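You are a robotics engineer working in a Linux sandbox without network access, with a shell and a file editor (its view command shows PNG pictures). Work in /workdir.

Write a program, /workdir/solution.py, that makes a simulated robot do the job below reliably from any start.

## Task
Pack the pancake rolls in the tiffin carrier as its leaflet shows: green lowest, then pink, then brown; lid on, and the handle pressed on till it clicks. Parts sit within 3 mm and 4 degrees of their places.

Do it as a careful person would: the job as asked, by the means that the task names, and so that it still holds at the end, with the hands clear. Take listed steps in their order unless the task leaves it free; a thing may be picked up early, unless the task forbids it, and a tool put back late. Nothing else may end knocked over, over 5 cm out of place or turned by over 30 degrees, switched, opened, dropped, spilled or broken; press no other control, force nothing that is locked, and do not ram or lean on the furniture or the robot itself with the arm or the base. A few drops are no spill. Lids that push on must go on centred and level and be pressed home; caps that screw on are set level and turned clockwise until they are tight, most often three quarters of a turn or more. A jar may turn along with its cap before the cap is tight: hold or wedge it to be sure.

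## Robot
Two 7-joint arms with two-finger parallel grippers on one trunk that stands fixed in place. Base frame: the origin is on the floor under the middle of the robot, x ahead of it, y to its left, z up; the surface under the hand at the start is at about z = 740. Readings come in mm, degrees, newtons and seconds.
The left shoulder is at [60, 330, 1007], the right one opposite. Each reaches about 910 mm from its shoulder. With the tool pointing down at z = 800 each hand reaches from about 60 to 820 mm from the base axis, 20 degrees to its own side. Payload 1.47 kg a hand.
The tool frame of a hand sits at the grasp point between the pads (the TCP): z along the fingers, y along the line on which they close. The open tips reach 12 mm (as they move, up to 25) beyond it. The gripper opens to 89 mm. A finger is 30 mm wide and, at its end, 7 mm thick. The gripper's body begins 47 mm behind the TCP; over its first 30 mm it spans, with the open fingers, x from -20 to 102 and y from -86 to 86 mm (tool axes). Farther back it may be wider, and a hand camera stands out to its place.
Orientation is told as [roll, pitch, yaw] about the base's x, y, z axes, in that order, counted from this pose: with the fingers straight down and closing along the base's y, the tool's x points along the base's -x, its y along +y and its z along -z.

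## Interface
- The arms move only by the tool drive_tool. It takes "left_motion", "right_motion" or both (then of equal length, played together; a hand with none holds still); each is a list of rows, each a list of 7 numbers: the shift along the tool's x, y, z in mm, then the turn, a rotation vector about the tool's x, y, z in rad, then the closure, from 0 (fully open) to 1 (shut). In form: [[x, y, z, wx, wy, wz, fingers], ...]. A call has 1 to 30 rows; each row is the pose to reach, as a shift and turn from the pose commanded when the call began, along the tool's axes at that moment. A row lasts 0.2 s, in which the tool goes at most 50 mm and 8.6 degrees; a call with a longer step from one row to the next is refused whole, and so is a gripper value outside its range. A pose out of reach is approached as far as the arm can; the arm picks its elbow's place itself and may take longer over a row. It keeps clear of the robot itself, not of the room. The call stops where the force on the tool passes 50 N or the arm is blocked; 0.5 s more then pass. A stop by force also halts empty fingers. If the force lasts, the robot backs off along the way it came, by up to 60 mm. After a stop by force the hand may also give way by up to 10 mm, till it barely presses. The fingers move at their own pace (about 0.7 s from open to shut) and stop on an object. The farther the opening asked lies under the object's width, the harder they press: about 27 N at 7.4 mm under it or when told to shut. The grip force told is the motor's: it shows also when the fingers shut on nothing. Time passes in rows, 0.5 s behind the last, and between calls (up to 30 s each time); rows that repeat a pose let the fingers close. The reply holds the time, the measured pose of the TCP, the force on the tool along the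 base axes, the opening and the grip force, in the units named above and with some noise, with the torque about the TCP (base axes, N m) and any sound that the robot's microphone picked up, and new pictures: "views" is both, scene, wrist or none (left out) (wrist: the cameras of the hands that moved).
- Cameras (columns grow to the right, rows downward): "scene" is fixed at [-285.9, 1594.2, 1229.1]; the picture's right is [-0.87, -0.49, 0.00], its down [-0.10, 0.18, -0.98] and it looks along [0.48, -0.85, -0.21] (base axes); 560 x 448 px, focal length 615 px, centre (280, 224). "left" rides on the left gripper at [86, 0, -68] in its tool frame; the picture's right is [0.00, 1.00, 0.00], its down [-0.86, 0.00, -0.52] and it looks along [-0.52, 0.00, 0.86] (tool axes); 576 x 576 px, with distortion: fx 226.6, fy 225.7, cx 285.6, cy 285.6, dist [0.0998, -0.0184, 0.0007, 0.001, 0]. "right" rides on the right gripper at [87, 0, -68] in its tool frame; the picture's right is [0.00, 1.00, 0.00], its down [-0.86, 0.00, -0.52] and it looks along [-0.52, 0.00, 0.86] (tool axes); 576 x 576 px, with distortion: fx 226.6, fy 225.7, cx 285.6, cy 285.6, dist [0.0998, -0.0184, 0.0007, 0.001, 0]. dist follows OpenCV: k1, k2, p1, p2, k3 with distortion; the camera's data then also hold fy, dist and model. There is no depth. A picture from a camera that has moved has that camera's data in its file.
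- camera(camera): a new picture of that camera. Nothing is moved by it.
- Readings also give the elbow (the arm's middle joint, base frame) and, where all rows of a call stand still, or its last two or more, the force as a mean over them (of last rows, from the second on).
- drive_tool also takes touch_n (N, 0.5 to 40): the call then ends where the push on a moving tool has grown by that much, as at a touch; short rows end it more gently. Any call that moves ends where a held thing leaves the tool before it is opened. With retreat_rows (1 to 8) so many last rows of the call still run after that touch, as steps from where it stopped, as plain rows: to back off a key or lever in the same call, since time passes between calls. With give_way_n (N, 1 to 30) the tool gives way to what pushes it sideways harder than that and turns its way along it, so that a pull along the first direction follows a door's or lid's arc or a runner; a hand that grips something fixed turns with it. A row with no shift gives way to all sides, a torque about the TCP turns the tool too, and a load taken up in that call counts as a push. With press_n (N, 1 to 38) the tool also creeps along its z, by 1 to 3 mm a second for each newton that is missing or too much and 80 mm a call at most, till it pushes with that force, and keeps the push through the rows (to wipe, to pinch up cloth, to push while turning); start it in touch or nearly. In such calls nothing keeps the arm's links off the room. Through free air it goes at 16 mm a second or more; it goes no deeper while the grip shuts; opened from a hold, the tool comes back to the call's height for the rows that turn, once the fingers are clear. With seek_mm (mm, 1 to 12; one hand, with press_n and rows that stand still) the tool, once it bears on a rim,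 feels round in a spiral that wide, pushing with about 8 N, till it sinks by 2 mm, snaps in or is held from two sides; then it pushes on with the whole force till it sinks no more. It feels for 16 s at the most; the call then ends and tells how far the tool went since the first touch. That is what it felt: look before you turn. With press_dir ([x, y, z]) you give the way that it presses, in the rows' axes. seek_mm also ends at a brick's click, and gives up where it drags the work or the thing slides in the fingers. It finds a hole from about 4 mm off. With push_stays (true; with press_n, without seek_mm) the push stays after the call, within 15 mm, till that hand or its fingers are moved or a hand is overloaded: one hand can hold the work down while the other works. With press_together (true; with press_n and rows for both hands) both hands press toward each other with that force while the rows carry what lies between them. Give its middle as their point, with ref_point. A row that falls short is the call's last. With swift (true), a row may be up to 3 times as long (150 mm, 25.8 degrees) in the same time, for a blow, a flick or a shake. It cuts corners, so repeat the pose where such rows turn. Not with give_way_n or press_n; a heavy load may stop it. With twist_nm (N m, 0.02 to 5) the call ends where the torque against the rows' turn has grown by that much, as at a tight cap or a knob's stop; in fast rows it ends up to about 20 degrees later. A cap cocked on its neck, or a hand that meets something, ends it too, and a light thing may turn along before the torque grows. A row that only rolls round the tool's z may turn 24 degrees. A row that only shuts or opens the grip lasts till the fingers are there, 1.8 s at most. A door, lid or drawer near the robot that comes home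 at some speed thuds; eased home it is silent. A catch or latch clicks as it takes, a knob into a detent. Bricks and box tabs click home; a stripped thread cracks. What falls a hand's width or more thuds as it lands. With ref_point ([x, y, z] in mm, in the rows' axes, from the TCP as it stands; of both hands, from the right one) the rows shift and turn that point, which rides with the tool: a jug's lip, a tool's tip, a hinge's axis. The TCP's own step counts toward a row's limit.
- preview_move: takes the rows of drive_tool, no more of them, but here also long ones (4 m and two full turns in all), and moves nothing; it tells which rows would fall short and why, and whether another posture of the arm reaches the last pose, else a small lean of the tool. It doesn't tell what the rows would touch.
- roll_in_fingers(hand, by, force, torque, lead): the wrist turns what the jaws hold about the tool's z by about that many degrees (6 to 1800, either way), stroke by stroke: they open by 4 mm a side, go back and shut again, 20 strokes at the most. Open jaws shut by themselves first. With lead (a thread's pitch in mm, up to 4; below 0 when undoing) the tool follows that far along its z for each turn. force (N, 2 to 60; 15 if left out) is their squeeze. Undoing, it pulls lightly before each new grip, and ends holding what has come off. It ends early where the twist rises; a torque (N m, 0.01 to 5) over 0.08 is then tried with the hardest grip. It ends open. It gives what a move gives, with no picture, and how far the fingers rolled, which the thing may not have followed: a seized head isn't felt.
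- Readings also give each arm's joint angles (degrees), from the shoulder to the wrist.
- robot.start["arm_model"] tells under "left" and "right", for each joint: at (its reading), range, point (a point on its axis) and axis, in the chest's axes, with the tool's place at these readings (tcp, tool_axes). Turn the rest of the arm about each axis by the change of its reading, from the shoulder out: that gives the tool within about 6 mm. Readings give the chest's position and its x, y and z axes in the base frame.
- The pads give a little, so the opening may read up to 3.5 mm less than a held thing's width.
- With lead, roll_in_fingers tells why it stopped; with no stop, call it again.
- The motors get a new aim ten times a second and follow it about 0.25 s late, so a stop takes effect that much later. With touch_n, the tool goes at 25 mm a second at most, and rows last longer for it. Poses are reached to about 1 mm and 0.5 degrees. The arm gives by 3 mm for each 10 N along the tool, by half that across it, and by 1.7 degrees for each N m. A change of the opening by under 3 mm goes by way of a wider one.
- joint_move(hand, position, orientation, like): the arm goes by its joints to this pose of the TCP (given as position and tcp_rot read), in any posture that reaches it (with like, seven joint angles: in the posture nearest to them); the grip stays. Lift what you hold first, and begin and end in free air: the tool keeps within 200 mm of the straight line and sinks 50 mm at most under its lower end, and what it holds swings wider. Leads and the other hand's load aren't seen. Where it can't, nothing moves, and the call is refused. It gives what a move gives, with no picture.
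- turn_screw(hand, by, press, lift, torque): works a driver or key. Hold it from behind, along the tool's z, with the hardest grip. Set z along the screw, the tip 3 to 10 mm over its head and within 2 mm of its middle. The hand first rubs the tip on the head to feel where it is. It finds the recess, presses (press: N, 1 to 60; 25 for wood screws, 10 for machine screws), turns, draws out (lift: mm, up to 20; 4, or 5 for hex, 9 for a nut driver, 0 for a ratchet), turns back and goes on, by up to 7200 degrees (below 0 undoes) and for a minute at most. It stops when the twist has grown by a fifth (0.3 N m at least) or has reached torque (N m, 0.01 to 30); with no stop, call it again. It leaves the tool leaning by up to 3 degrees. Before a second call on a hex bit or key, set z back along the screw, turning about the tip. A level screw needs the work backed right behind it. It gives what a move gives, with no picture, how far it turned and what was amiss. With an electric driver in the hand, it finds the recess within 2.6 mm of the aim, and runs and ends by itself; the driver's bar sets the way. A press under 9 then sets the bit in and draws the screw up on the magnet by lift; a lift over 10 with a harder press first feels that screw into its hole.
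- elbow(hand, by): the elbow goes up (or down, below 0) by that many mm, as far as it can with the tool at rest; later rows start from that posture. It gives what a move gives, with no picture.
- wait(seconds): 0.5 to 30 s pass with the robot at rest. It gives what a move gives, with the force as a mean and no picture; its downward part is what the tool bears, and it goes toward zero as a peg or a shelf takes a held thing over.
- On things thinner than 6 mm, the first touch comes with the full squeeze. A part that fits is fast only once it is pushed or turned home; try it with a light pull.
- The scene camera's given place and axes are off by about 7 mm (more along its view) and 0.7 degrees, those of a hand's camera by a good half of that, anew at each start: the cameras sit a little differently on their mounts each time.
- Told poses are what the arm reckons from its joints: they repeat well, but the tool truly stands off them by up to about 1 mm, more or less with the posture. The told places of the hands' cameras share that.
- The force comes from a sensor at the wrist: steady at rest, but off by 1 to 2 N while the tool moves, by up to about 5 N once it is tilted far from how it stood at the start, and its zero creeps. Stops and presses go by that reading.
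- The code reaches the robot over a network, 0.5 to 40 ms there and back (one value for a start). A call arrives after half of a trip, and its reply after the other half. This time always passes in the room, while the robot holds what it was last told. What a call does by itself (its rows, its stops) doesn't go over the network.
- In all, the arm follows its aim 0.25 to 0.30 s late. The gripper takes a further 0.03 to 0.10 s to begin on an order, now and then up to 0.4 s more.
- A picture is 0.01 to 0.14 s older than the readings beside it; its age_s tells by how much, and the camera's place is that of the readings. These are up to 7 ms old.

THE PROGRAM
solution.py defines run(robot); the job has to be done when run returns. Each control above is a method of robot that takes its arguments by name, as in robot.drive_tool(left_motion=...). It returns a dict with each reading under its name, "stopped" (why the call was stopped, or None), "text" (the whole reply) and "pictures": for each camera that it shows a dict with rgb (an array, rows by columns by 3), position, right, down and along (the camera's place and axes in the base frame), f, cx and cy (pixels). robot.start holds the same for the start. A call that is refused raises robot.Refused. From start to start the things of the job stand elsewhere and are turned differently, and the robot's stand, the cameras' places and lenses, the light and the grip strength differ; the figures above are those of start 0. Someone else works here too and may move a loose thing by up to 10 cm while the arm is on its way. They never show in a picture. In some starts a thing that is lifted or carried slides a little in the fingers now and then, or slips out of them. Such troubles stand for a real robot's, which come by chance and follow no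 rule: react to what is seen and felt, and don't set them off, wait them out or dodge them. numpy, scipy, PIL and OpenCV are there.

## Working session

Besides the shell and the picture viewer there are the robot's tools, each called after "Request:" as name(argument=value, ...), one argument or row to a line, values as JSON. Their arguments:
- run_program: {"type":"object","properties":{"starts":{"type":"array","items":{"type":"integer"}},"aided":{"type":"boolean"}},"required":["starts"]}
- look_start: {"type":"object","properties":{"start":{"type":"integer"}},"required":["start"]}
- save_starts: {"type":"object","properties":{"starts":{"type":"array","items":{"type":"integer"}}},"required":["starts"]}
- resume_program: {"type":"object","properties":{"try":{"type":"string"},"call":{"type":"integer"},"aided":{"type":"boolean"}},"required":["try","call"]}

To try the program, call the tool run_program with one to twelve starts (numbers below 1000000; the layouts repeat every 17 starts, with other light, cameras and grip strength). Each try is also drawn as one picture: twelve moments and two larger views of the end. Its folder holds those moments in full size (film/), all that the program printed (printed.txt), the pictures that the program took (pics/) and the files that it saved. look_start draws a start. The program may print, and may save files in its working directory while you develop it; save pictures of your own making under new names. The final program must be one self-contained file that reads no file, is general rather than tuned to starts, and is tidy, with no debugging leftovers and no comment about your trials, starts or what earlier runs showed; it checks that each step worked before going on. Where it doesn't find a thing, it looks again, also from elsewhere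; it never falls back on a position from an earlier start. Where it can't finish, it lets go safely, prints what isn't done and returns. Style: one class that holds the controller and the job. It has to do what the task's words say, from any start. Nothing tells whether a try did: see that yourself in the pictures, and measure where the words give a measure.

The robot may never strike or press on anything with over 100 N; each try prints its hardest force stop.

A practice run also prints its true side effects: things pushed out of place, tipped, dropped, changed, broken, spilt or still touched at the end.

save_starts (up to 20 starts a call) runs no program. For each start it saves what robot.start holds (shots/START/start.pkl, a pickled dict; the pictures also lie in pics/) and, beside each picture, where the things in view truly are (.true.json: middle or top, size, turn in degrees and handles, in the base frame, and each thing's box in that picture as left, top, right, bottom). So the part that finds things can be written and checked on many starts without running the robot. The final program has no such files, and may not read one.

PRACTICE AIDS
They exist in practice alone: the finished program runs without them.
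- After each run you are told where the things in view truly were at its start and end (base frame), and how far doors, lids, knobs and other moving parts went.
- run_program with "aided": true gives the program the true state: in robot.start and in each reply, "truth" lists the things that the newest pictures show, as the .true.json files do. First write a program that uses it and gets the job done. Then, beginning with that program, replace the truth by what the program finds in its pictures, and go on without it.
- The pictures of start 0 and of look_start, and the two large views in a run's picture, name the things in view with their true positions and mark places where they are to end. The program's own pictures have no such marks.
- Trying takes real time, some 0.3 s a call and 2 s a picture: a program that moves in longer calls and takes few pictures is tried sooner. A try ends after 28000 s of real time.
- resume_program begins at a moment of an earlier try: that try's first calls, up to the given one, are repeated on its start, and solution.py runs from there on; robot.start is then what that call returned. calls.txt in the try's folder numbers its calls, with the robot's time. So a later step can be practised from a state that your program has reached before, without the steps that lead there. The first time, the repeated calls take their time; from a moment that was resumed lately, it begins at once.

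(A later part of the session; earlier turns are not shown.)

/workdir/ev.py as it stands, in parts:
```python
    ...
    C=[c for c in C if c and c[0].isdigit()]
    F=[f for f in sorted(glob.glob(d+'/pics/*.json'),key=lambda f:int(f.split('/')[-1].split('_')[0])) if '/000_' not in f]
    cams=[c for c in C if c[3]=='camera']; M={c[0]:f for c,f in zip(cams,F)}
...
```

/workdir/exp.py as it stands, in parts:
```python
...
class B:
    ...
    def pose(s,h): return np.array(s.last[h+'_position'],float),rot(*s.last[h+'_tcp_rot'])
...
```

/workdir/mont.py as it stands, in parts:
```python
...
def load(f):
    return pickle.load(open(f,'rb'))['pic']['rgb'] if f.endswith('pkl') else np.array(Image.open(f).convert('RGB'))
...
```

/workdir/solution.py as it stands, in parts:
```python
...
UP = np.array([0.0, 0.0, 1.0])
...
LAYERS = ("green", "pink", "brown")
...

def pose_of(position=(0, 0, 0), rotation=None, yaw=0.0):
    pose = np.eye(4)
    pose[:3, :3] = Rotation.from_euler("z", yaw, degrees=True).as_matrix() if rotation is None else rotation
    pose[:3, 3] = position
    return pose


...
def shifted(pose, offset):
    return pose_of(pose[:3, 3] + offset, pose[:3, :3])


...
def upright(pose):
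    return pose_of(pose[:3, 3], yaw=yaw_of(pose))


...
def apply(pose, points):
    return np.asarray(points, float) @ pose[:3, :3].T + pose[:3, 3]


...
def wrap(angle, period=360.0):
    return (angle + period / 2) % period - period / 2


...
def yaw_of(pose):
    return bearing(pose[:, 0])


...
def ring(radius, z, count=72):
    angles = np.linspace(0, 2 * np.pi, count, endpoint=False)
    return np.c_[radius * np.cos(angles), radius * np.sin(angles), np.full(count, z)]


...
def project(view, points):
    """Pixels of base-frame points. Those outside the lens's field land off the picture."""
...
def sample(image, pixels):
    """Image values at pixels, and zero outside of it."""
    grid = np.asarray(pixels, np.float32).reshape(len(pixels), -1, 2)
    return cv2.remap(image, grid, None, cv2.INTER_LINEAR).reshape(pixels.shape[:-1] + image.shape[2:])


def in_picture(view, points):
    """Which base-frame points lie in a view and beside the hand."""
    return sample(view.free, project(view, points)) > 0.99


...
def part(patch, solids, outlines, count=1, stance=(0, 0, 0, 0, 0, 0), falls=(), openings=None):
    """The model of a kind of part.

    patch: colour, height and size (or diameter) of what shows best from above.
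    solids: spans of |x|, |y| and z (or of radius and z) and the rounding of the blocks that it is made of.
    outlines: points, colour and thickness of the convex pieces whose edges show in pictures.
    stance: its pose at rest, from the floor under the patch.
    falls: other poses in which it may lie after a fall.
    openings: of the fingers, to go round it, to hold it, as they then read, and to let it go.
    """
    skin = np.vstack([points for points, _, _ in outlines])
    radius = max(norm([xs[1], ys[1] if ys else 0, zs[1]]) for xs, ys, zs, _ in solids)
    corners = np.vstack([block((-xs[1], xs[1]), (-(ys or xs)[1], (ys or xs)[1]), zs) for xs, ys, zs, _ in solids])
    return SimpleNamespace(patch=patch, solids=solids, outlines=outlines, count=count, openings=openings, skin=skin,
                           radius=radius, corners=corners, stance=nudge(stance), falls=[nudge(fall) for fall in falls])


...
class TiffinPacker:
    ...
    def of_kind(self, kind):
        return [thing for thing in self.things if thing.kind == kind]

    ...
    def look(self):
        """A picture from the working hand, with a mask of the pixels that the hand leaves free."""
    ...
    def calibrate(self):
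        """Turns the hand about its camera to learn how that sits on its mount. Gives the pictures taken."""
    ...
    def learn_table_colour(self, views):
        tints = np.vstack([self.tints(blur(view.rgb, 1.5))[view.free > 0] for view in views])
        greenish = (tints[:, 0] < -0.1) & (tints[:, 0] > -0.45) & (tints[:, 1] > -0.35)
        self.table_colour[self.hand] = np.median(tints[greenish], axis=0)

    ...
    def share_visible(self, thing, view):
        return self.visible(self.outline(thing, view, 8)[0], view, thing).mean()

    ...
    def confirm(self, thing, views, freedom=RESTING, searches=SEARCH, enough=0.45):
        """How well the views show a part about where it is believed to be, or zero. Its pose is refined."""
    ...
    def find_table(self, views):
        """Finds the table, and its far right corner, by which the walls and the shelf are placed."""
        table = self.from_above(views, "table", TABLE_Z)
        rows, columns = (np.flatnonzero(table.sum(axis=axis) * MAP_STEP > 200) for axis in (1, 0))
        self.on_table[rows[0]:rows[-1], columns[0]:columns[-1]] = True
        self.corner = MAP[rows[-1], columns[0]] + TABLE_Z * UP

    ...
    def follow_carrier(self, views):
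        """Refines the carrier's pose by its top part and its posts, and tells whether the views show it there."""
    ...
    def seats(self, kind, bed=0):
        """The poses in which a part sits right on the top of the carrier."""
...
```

View /workdir/runs/055_start135/film.png

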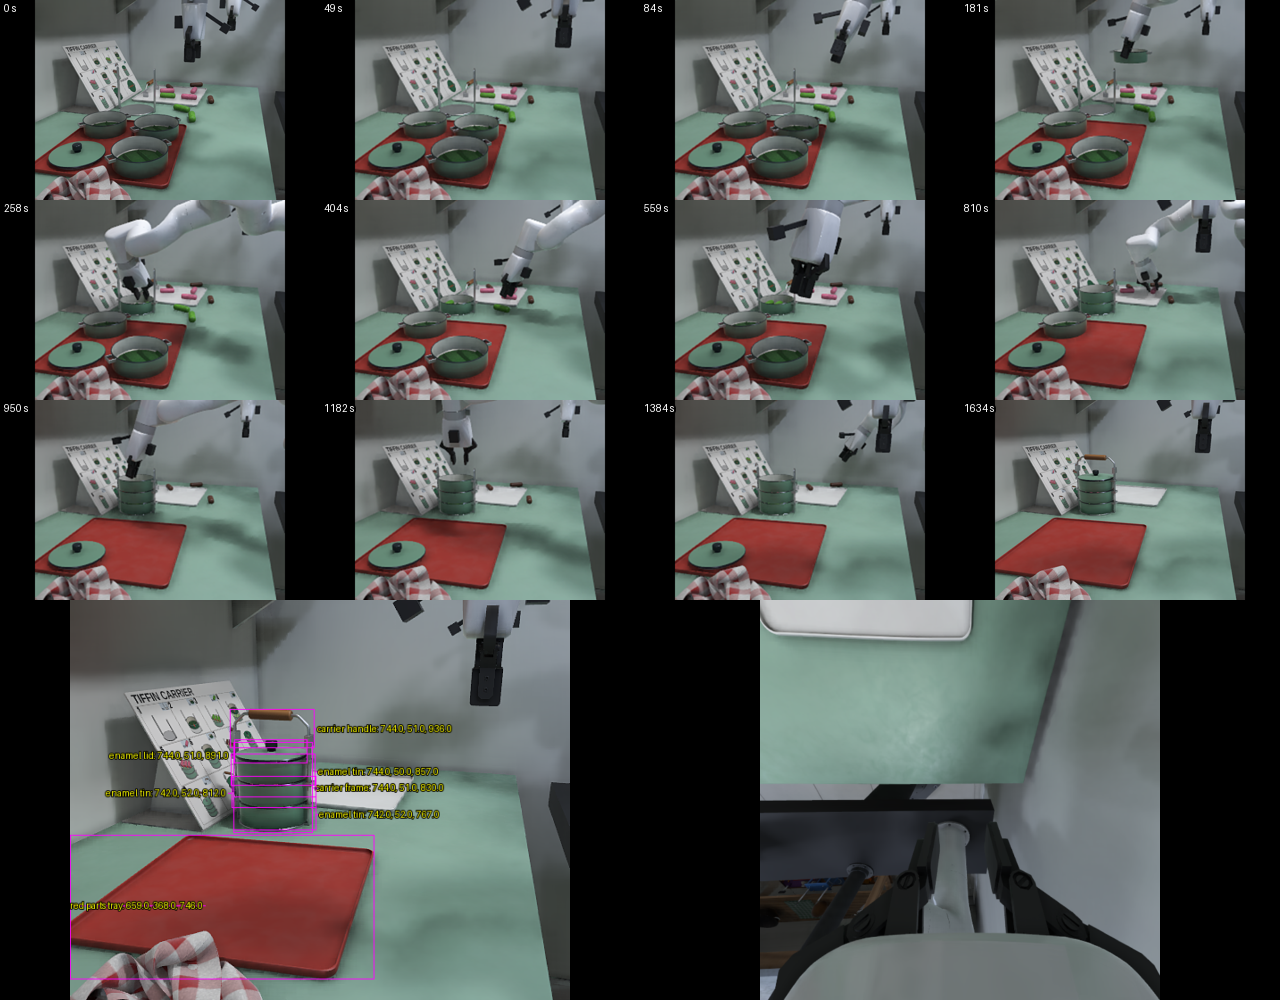

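```bash
cd /workdir; cat > chk.py <<'E'
import sys,glob,json,pickle,numpy as np,cv2
from solution import *
TR={125:(449,41,-3),126:(656,109,-89),127:(609,61,-84),128:(680,54,-19),129:(724,64,94),130:(610,71,-91),131:(610,70,-89),132:(416,-37,-95),133:(596,41,-90),134:(655,6,-90),135:(744,51,178),136:(486,60,-86)}
s=int(sys.argv[1]); d='runs/055_start%d'%s
F=[f for f in sorted(glob.glob(d+'/pics/*.json'),key=lambda f:int(f.split('/')[-1].split('_')[0])) if '/000_' not in f and 'true' not in f]
CT=pose_of([86.5,0,-68],Rotation.from_matrix(np.array([[0,1,0],[-.856,0,-.517],[-.517,0,.856]]).T).as_matrix())
class R:
    start={}; i=0
    def camera(r,camera):
        j=json.load(open(F[r.i])); j['rgb']=cv2.imread(F[r.i][:-4]+'png')[...,::-1]; r.j=j; r.i+=1; return {'pictures':{camera:j}}
class P(TiffinPacker):
    def move(p,*a,**k): pass
    @property
    def tool(p):
        j=p.robot.j; return pose_of(j['position'],Rotation.from_matrix(np.array([j['right'],j['down'],j['along']]).T).as_matrix())@inv(CT)
r=R(); p=P(r); p.state={'left_grip_width':89,'right_grip_width':89}; V=[]
for p.hand in ('right','left'):
    v=p.calibrate(); p.learn_table_colour(v); V+=v
p.find_table(V); p.state={'left_grip_width':29,'right_grip_width':29}
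x,y,yaw=TR[s]; F0=pose_of([x,y,740],yaw=yaw); tiles=[]; out=[]
J=[json.load(open(f)) for f in F]
for lv,col in enumerate(LAYERS):
    T=shifted(F0,(5+45*lv)*UP); found=[]
    for i in range(len(F)-1,11,-1):
        if norm(np.array(J[i]['position'])[:2]-[x,y])>170 or J[i]['position'][2]>T[2,3]+290: continue
        r.i=i; p.hand='left' if 'left' in F[i] else 'right'; v=p.look()
        for t in p.things: t.pose=None
        p.frame.pose=F0; tin=p.of_kind('tin')[0]; tin.pose=T; p.stack=[p.frame,tin]; rolls=p.of_kind(col)
        for q,b in zip(rolls,(-1,0,1)): q.pose=p.seats(col,b)[0]
        if min(p.share_visible(q,v) for q in rolls)<.6 or in_picture(v,apply(T,ring(80,45))).mean()<.8: continue
        if not p.follow_carrier([v]) or abs(tin.pose[2,3]-T[2,3])>4: continue
        if not all(p.confirm(q,[v],enough=.45) for q in rolls): continue
        found=[v]; break
    if not found: out.append(col+' none'); tiles.append(np.zeros((250,250,3),np.uint8)); continue
    e=[]
    for q,b in zip(rolls,(-1,0,1)):
        a=apply(inv(tin.pose),q.pose[:3,3])[:2]-[42*b,0]; c=apply(inv(upright(p.frame.pose)),q.pose[:3,3])[:2]-[42*b,0]
        e.append('%.1f/%.1f/%.0f'%(norm(a),norm(c),abs(wrap(yaw_of(q.pose)-yaw_of(tin.pose)-90,180))))
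    out.append('%s(%s) %s'%(col[:2],F[i].split('/')[-1][:5],' '.join(e)))
    g=np.stack(np.mgrid[-93.75:93.75:.75,-93.75:93.75:.75,16:17][...,0],-1)[...,[1,0,2]]
    im=np.clip(sample(v.rgb,project(v,apply(tin.pose,g)))*1.35,0,255).astype(np.uint8)[...,::-1].copy()
    for b in (-1,0,1): cv2.drawMarker(im,(125+56*b,125),(255,255,255),cv2.MARKER_CROSS,8)
    cv2.putText(im,str(s),(3,14),0,.5,(0,255,255)); tiles.append(im)
print(s,' | '.join(out)); cv2.imwrite('chk_%d.png'%s,np.hstack(tiles))
E
export OMP_NUM_THREADS=1 OPENBLAS_NUM_THREADS=1; seq 125 136 | timeout 400 xargs -P $(nproc) -n1 python chk.py 2>&1 | sort | tail -30
python -c "
import cv2,numpy as np
I=[cv2.imread('chk_%d.png'%s) for s in range(125,137)]
cv2.imwrite('layers055.png',np.vstack([np.hstack(I[i:i+2]) for i in range(0,12,2)]))"
```

```text
125 green none | pi(640_l) 0.5/0.8/2 0.8/1.3/0 0.2/1.2/0 | br(775_l) 0.2/0.5/1 1.8/1.7/0 0.6/1.1/2
126 green none | pi(383_l) 0.5/0.9/1 1.4/2.2/1 0.2/1.8/1 | br(584_l) 2.8/2.0/0 0.7/1.8/3 0.8/1.2/3
127 green none | pi(342_l) 2.2/1.0/0 1.6/1.6/1 1.3/0.6/0 | br(500_r) 1.3/1.6/1 1.0/1.7/0 0.7/1.1/0
128 green none | pi(337_l) 1.6/1.3/1 1.1/0.7/0 1.1/1.5/1 | br(488_r) 0.5/1.4/1 1.3/2.1/0 0.2/0.4/0
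129 green none | pi(448_l) 0.5/1.8/1 0.7/0.5/1 0.6/1.2/0 | br(551_r) 1.6/2.5/1 1.3/1.3/1 1.1/1.3/1
130 green none | pi(418_l) 2.9/3.2/1 1.3/2.5/0 1.9/2.7/0 | br(697_l) 1.1/1.1/0 0.7/0.7/0 1.6/1.6/2
131 gr(326_r) 1.9/2.0/1 7.8/7.6/1 1.2/0.8/0 | pi(521_l) 1.7/0.5/0 3.3/2.9/0 1.5/0.9/1 | br(779_l) 1.8/2.2/2 0.9/1.3/2 0.2/0.6/0
132 green none | pi(456_l) 2.3/2.1/0 1.0/1.4/1 1.9/1.8/1 | br(837_l) 2.1/1.0/1 0.5/1.4/2 1.1/1.8/0
133 green none | pi(342_l) 1.8/2.3/1 1.0/2.2/0 0.7/1.4/1 | br(522_l) 0.4/1.7/0 1.8/1.4/0 1.2/1.2/1
134 gr(283_l) 0.5/1.9/0 0.5/1.8/1 0.4/1.3/1 | pi(410_r) 0.6/0.5/0 1.1/1.0/1 0.3/0.7/0 | br(604_l) 1.5/1.1/1 1.0/0.5/0 1.0/0.3/1
135 gr(326_l) 0.6/1.4/1 1.4/1.1/1 1.2/2.0/0 | pi(549_l) 0.8/1.4/1 1.4/0.6/0 1.4/0.8/0 | br(874_r) 1.1/1.1/0 0.9/0.9/1 0.4/0.4/1
136 green none | pi(568_l) 2.0/1.3/1 0.2/1.6/1 1.1/2.6/2 | br(725_r) 0.6/1.1/0 1.5/1.1/0 1.5/2.3/2
```

View /workdir/layers055.png

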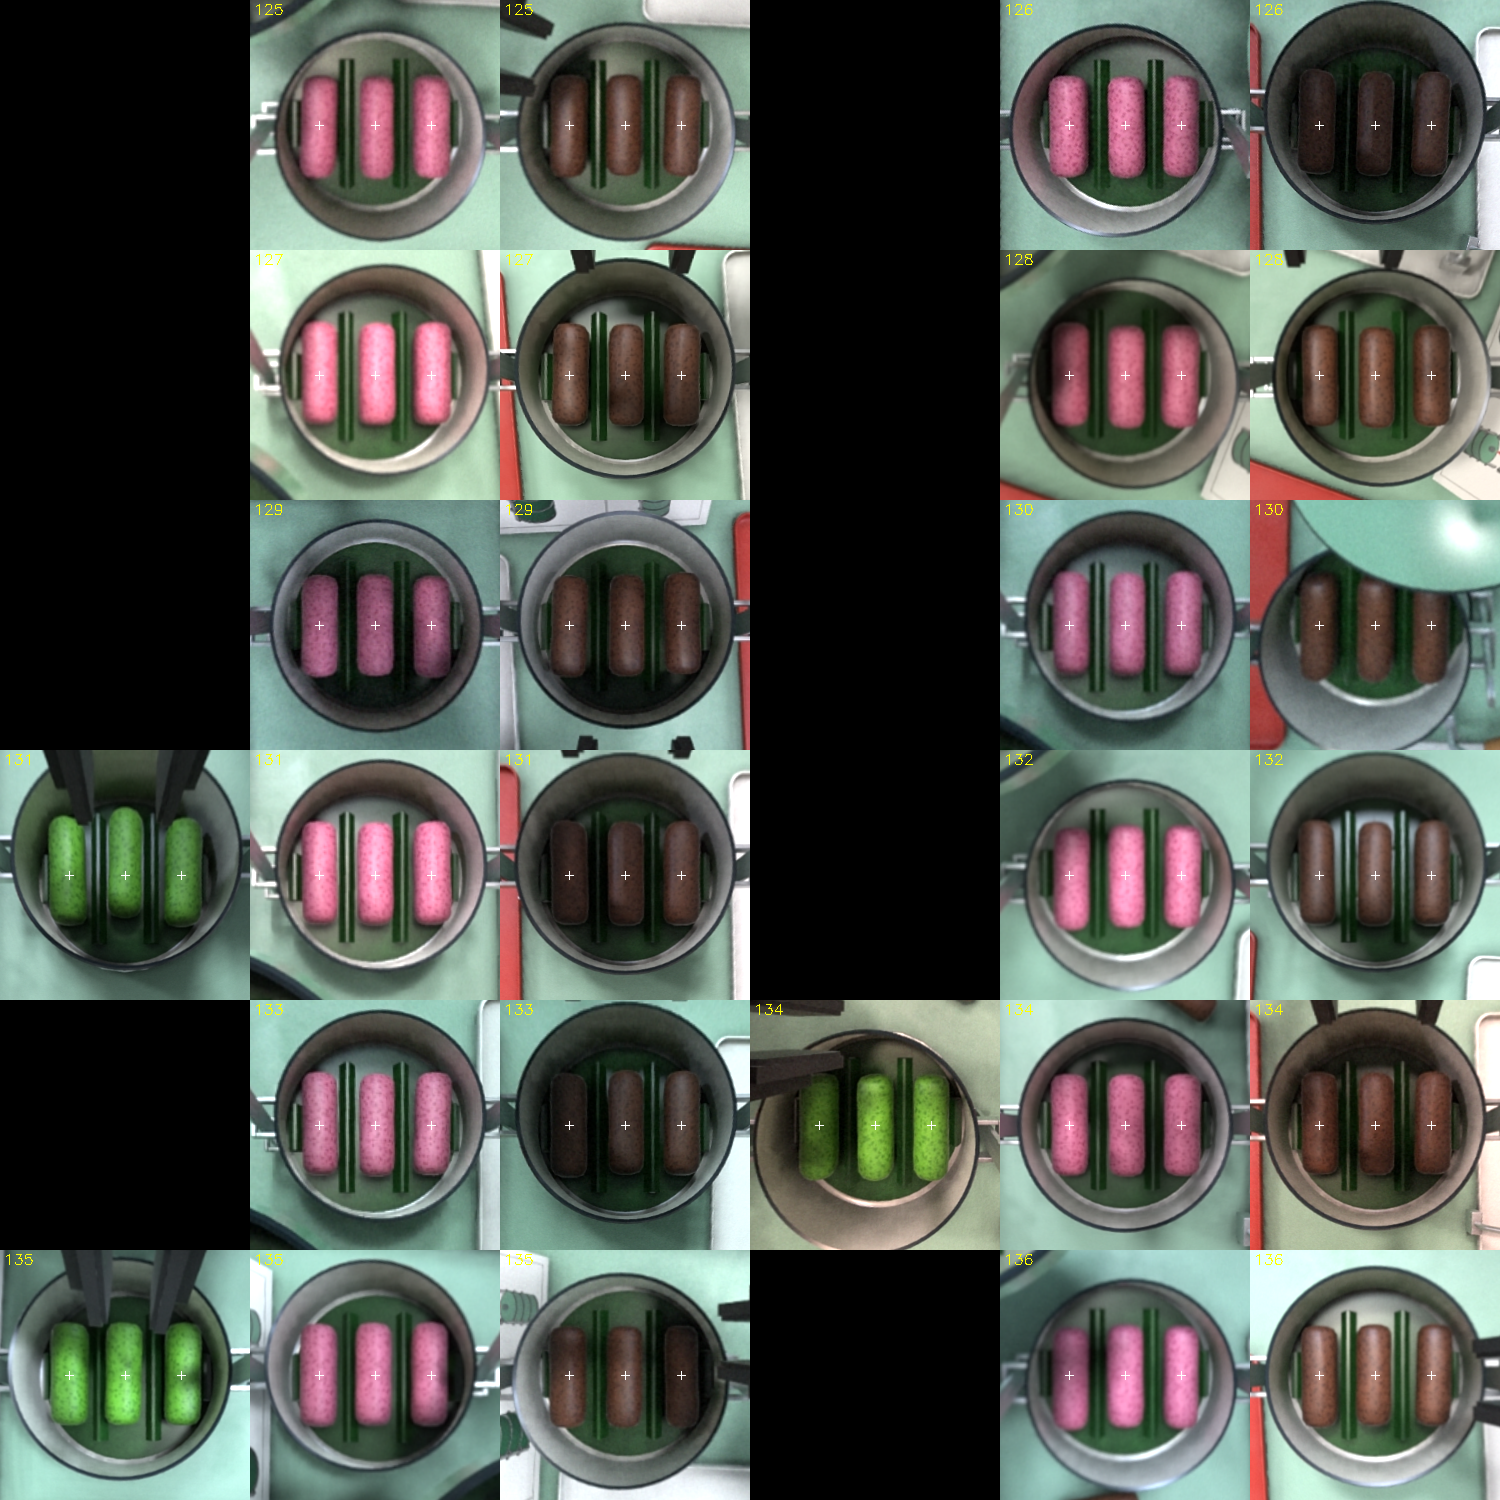

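```bash
cd /workdir; python - <<'E'
s=open('chk.py').read()
s=s.replace("T[2,3]+290","T[2,3]+420").replace(">170 or",">220 or")
a=s.index("        found=[v]; break"); b=s.index("    g=np.stack")
s=s[:a]+'''        e=[]
        for q,b in zip(rolls,(-1,0,1)):
            a=apply(inv(tin.pose),q.pose[:3,3])[:2]-[42*b,0]; c=apply(inv(upright(p.frame.pose)),q.pose[:3,3])[:2]-[42*b,0]
            e.append((norm(a),norm(c),abs(wrap(yaw_of(q.pose)-yaw_of(tin.pose)-90,180))))
        found.append((v,tin.pose,'%s:%.1f/%.1f/%.0f'%(F[i].split('/')[-1][:3],*np.max(e,0))))
        if len(found)==2: break
    if not found: out.append(col+' none'); tiles.append(np.zeros((250,250,3),np.uint8)); continue
    out.append(col[:2]+' '+' '.join(f[2] for f in found)); v,tin.pose=found[0][:2]
'''+s[b:]
open('chk.py','w').write(s)
E
export OMP_NUM_THREADS=1 OPENBLAS_NUM_THREADS=1; seq 125 136 | timeout 450 xargs -P $(nproc) -n1 python chk.py 2>&1 | sort | tail -30
python -c "
import cv2,numpy as np
I=[cv2.imread('chk_%d.png'%s)[:,:250] for s in range(125,137)]
cv2.imwrite('layers055g.png',np.vstack([np.hstack(I[i:i+4]) for i in range(0,12,4)]))"
```

```text
125 gr 425:1.4/1.7/1 408:1.4/2.0/1 | pi 640:0.8/1.3/2 623:0.7/0.8/1 | br 791:3.0/3.0/2 775:1.8/1.7/2
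126 gr 241:1.0/1.1/0 231:0.9/1.3/1 | pi 383:1.4/2.2/1 366:1.3/2.1/2 | br 595:2.2/2.1/1 584:2.8/2.0/3
127 gr 230:3.0/2.4/1 217:2.2/2.1/1 | pi 342:2.2/1.6/1 323:1.2/0.8/1 | br 500:1.3/1.7/1 498:1.2/2.2/1
128 gr 216:1.4/1.0/2 203:1.0/1.1/1 | pi 337:1.6/1.5/1 322:1.7/1.7/1 | br 504:1.7/1.7/1 488:1.3/2.1/1
129 gr 307:1.1/2.4/1 283:1.1/2.5/1 | pi 459:0.7/1.1/1 448:0.7/1.8/1 | br 572:2.1/2.1/3 551:1.6/2.5/1
130 gr 298:1.5/4.2/1 284:1.6/2.3/0 | pi 418:2.9/3.2/1 400:1.2/2.4/1 | br 697:1.6/1.6/2 675:1.1/1.4/1
131 gr 408:2.6/2.3/1 394:1.5/1.7/1 | pi 521:3.3/2.9/1 504:1.0/1.1/1 | br 789:1.0/1.0/1 779:1.8/2.2/2
132 gr 270:2.2/2.0/1 255:1.6/1.2/1 | pi 456:2.3/2.1/1 444:1.5/2.2/1 | br 851:1.0/1.0/1 837:2.1/1.8/2
133 gr 223:1.3/2.0/2 204:1.4/1.9/1 | pi 342:1.8/2.3/1 322:1.3/2.1/2 | br 534:1.9/2.2/1 522:1.8/1.7/1
134 gr 310:1.2/1.3/2 297:1.4/2.2/0 | pi 425:0.8/0.9/1 410:1.1/1.0/1 | br 614:1.2/1.8/1 604:1.5/1.1/1
135 gr 362:1.6/2.8/1 349:2.1/2.4/1 | pi 549:1.4/1.4/1 535:1.4/0.7/1 | br 874:1.1/1.1/1 872:1.0/2.3/1
136 gr 372:4.2/3.2/2 356:2.0/2.2/1 | pi 568:2.0/2.6/2 552:1.3/2.2/1 | br 741:2.7/2.7/1 725:1.5/2.3/2
```

View /workdir/layers055g.png

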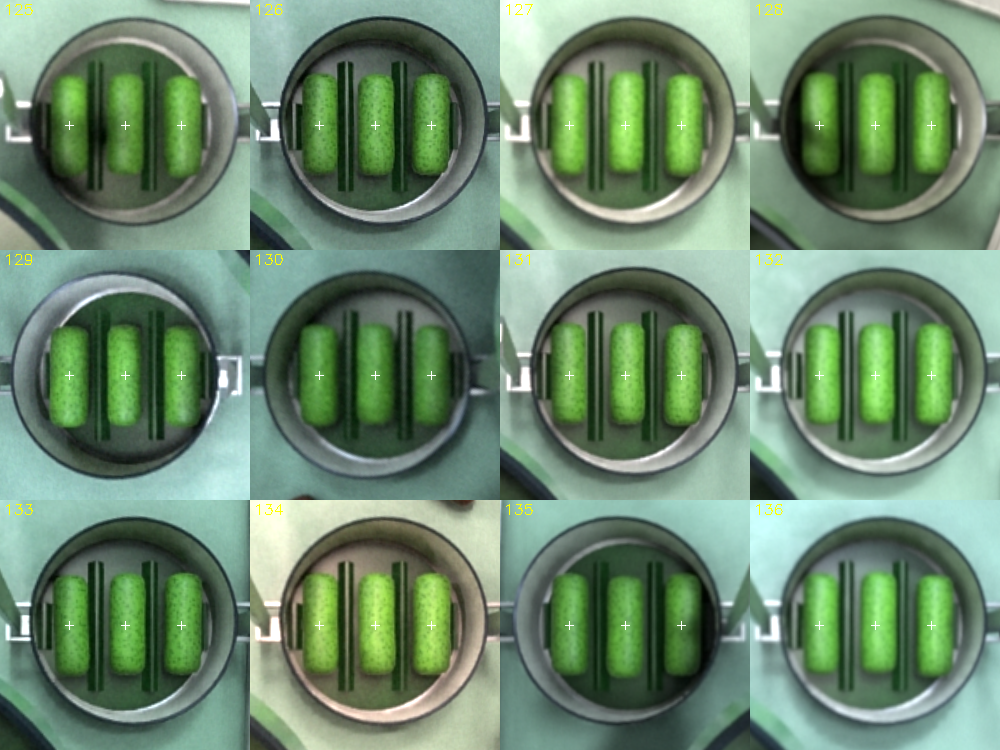

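```bash
cd /workdir; python - <<'E'
s=open('chk.py').read()
s=s.replace("    out.append(col[:2]+' '+' '.join(f[2] for f in found)); v,tin.pose=found[0][:2]\n",'''    vs=[f[0] for f in found]; p.follow_carrier(vs); e=[]
    for q,b in zip(rolls,(-1,0,1)):
        p.confirm(q,vs,enough=.45)
        a=apply(inv(tin.pose),q.pose[:3,3])[:2]-[42*b,0]; c=apply(inv(upright(p.frame.pose)),q.pose[:3,3])[:2]-[42*b,0]
        e.append((norm(a),norm(c),abs(wrap(yaw_of(q.pose)-yaw_of(tin.pose)-90,180))))
    out.append(col[:2]+' %.1f/%.1f/%.1f'%tuple(np.max(e,0))); v=vs[0]
''')
open('chk2.py','w').write(s)
E
export OMP_NUM_THREADS=1 OPENBLAS_NUM_THREADS=1; seq 125 136 | timeout 450 xargs -P $(nproc) -n1 python chk2.py 2>&1 | sort | tail -30; cmp solution.py final_055.py && echo same; grep -nE "open\(|pickle|truth|imwrite|import os" solution.py; grep -c "^class " solution.py; cat runs/055_*/printed.txt | sort | uniq -c | sort -rn
```

```text
125 gr 1.3/1.5/1.4 | pi 0.8/1.3/1.1 | br 1.8/1.6/2.1
126 gr 0.9/1.3/1.0 | pi 1.4/3.3/0.8 | br 1.8/2.0/1.2
127 gr 2.6/2.3/1.1 | pi 1.4/0.9/0.7 | br 1.3/2.2/1.1
128 gr 1.4/1.3/1.2 | pi 1.5/2.6/0.4 | br 1.4/2.1/0.9
129 gr 1.1/2.4/0.9 | pi 0.7/1.6/1.2 | br 0.9/2.4/2.9
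130 gr 1.4/2.0/0.8 | pi 1.4/4.3/2.5 | br 0.6/1.8/1.3
131 gr 1.4/2.0/1.1 | pi 1.6/2.4/0.5 | br 1.7/2.0/1.4
132 gr 1.6/1.2/0.9 | pi 1.8/2.3/0.7 | br 1.5/2.0/0.9
133 gr 2.0/3.0/1.8 | pi 1.1/2.6/2.2 | br 1.7/2.1/0.6
134 gr 1.2/1.3/0.9 | pi 0.8/1.0/1.0 | br 1.5/1.0/1.0
135 gr 1.8/3.4/1.2 | pi 1.3/2.2/1.8 | br 1.0/2.6/0.8
136 gr 3.0/3.3/1.0 | pi 1.3/2.1/0.7 | br 1.5/1.8/1.6
same
1
     12 The carrier is packed.
      8 Once more: the fingers met something beside the brown.
      3 Once more: the tin has left the hand.
      3 Once more: the hand was stopped on its way.
      2 Once more: the tin did not go down the posts.
      2 Once more: the green has left the hand.
      1 Once more: the roll met something on its way into the tin.
      1 Once more: the pink has left the hand.
      1 Once more: the fingers missed the green.
      1 Once more: the fingers missed the brown.
      1 Once more: the fingers met something beside the tin.
      1 Once more: the brown has left the hand.
      1 Once more: something has been moved at the tin.
      1 Once more: something has been moved at the pink.
      1 Once more: something has been moved at the green.
```

View /workdir/runs/055_start131/film.png

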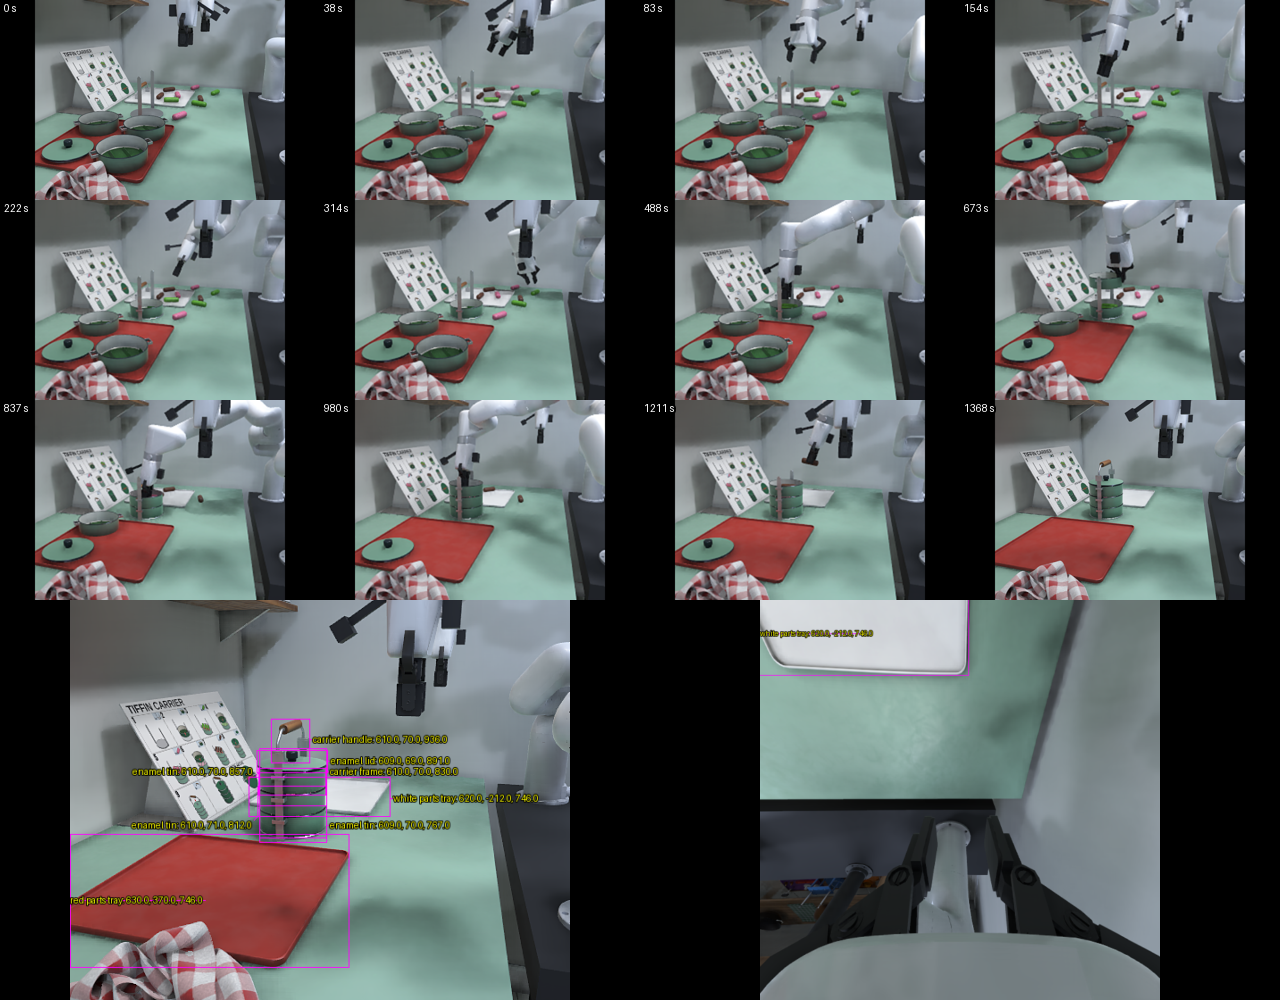

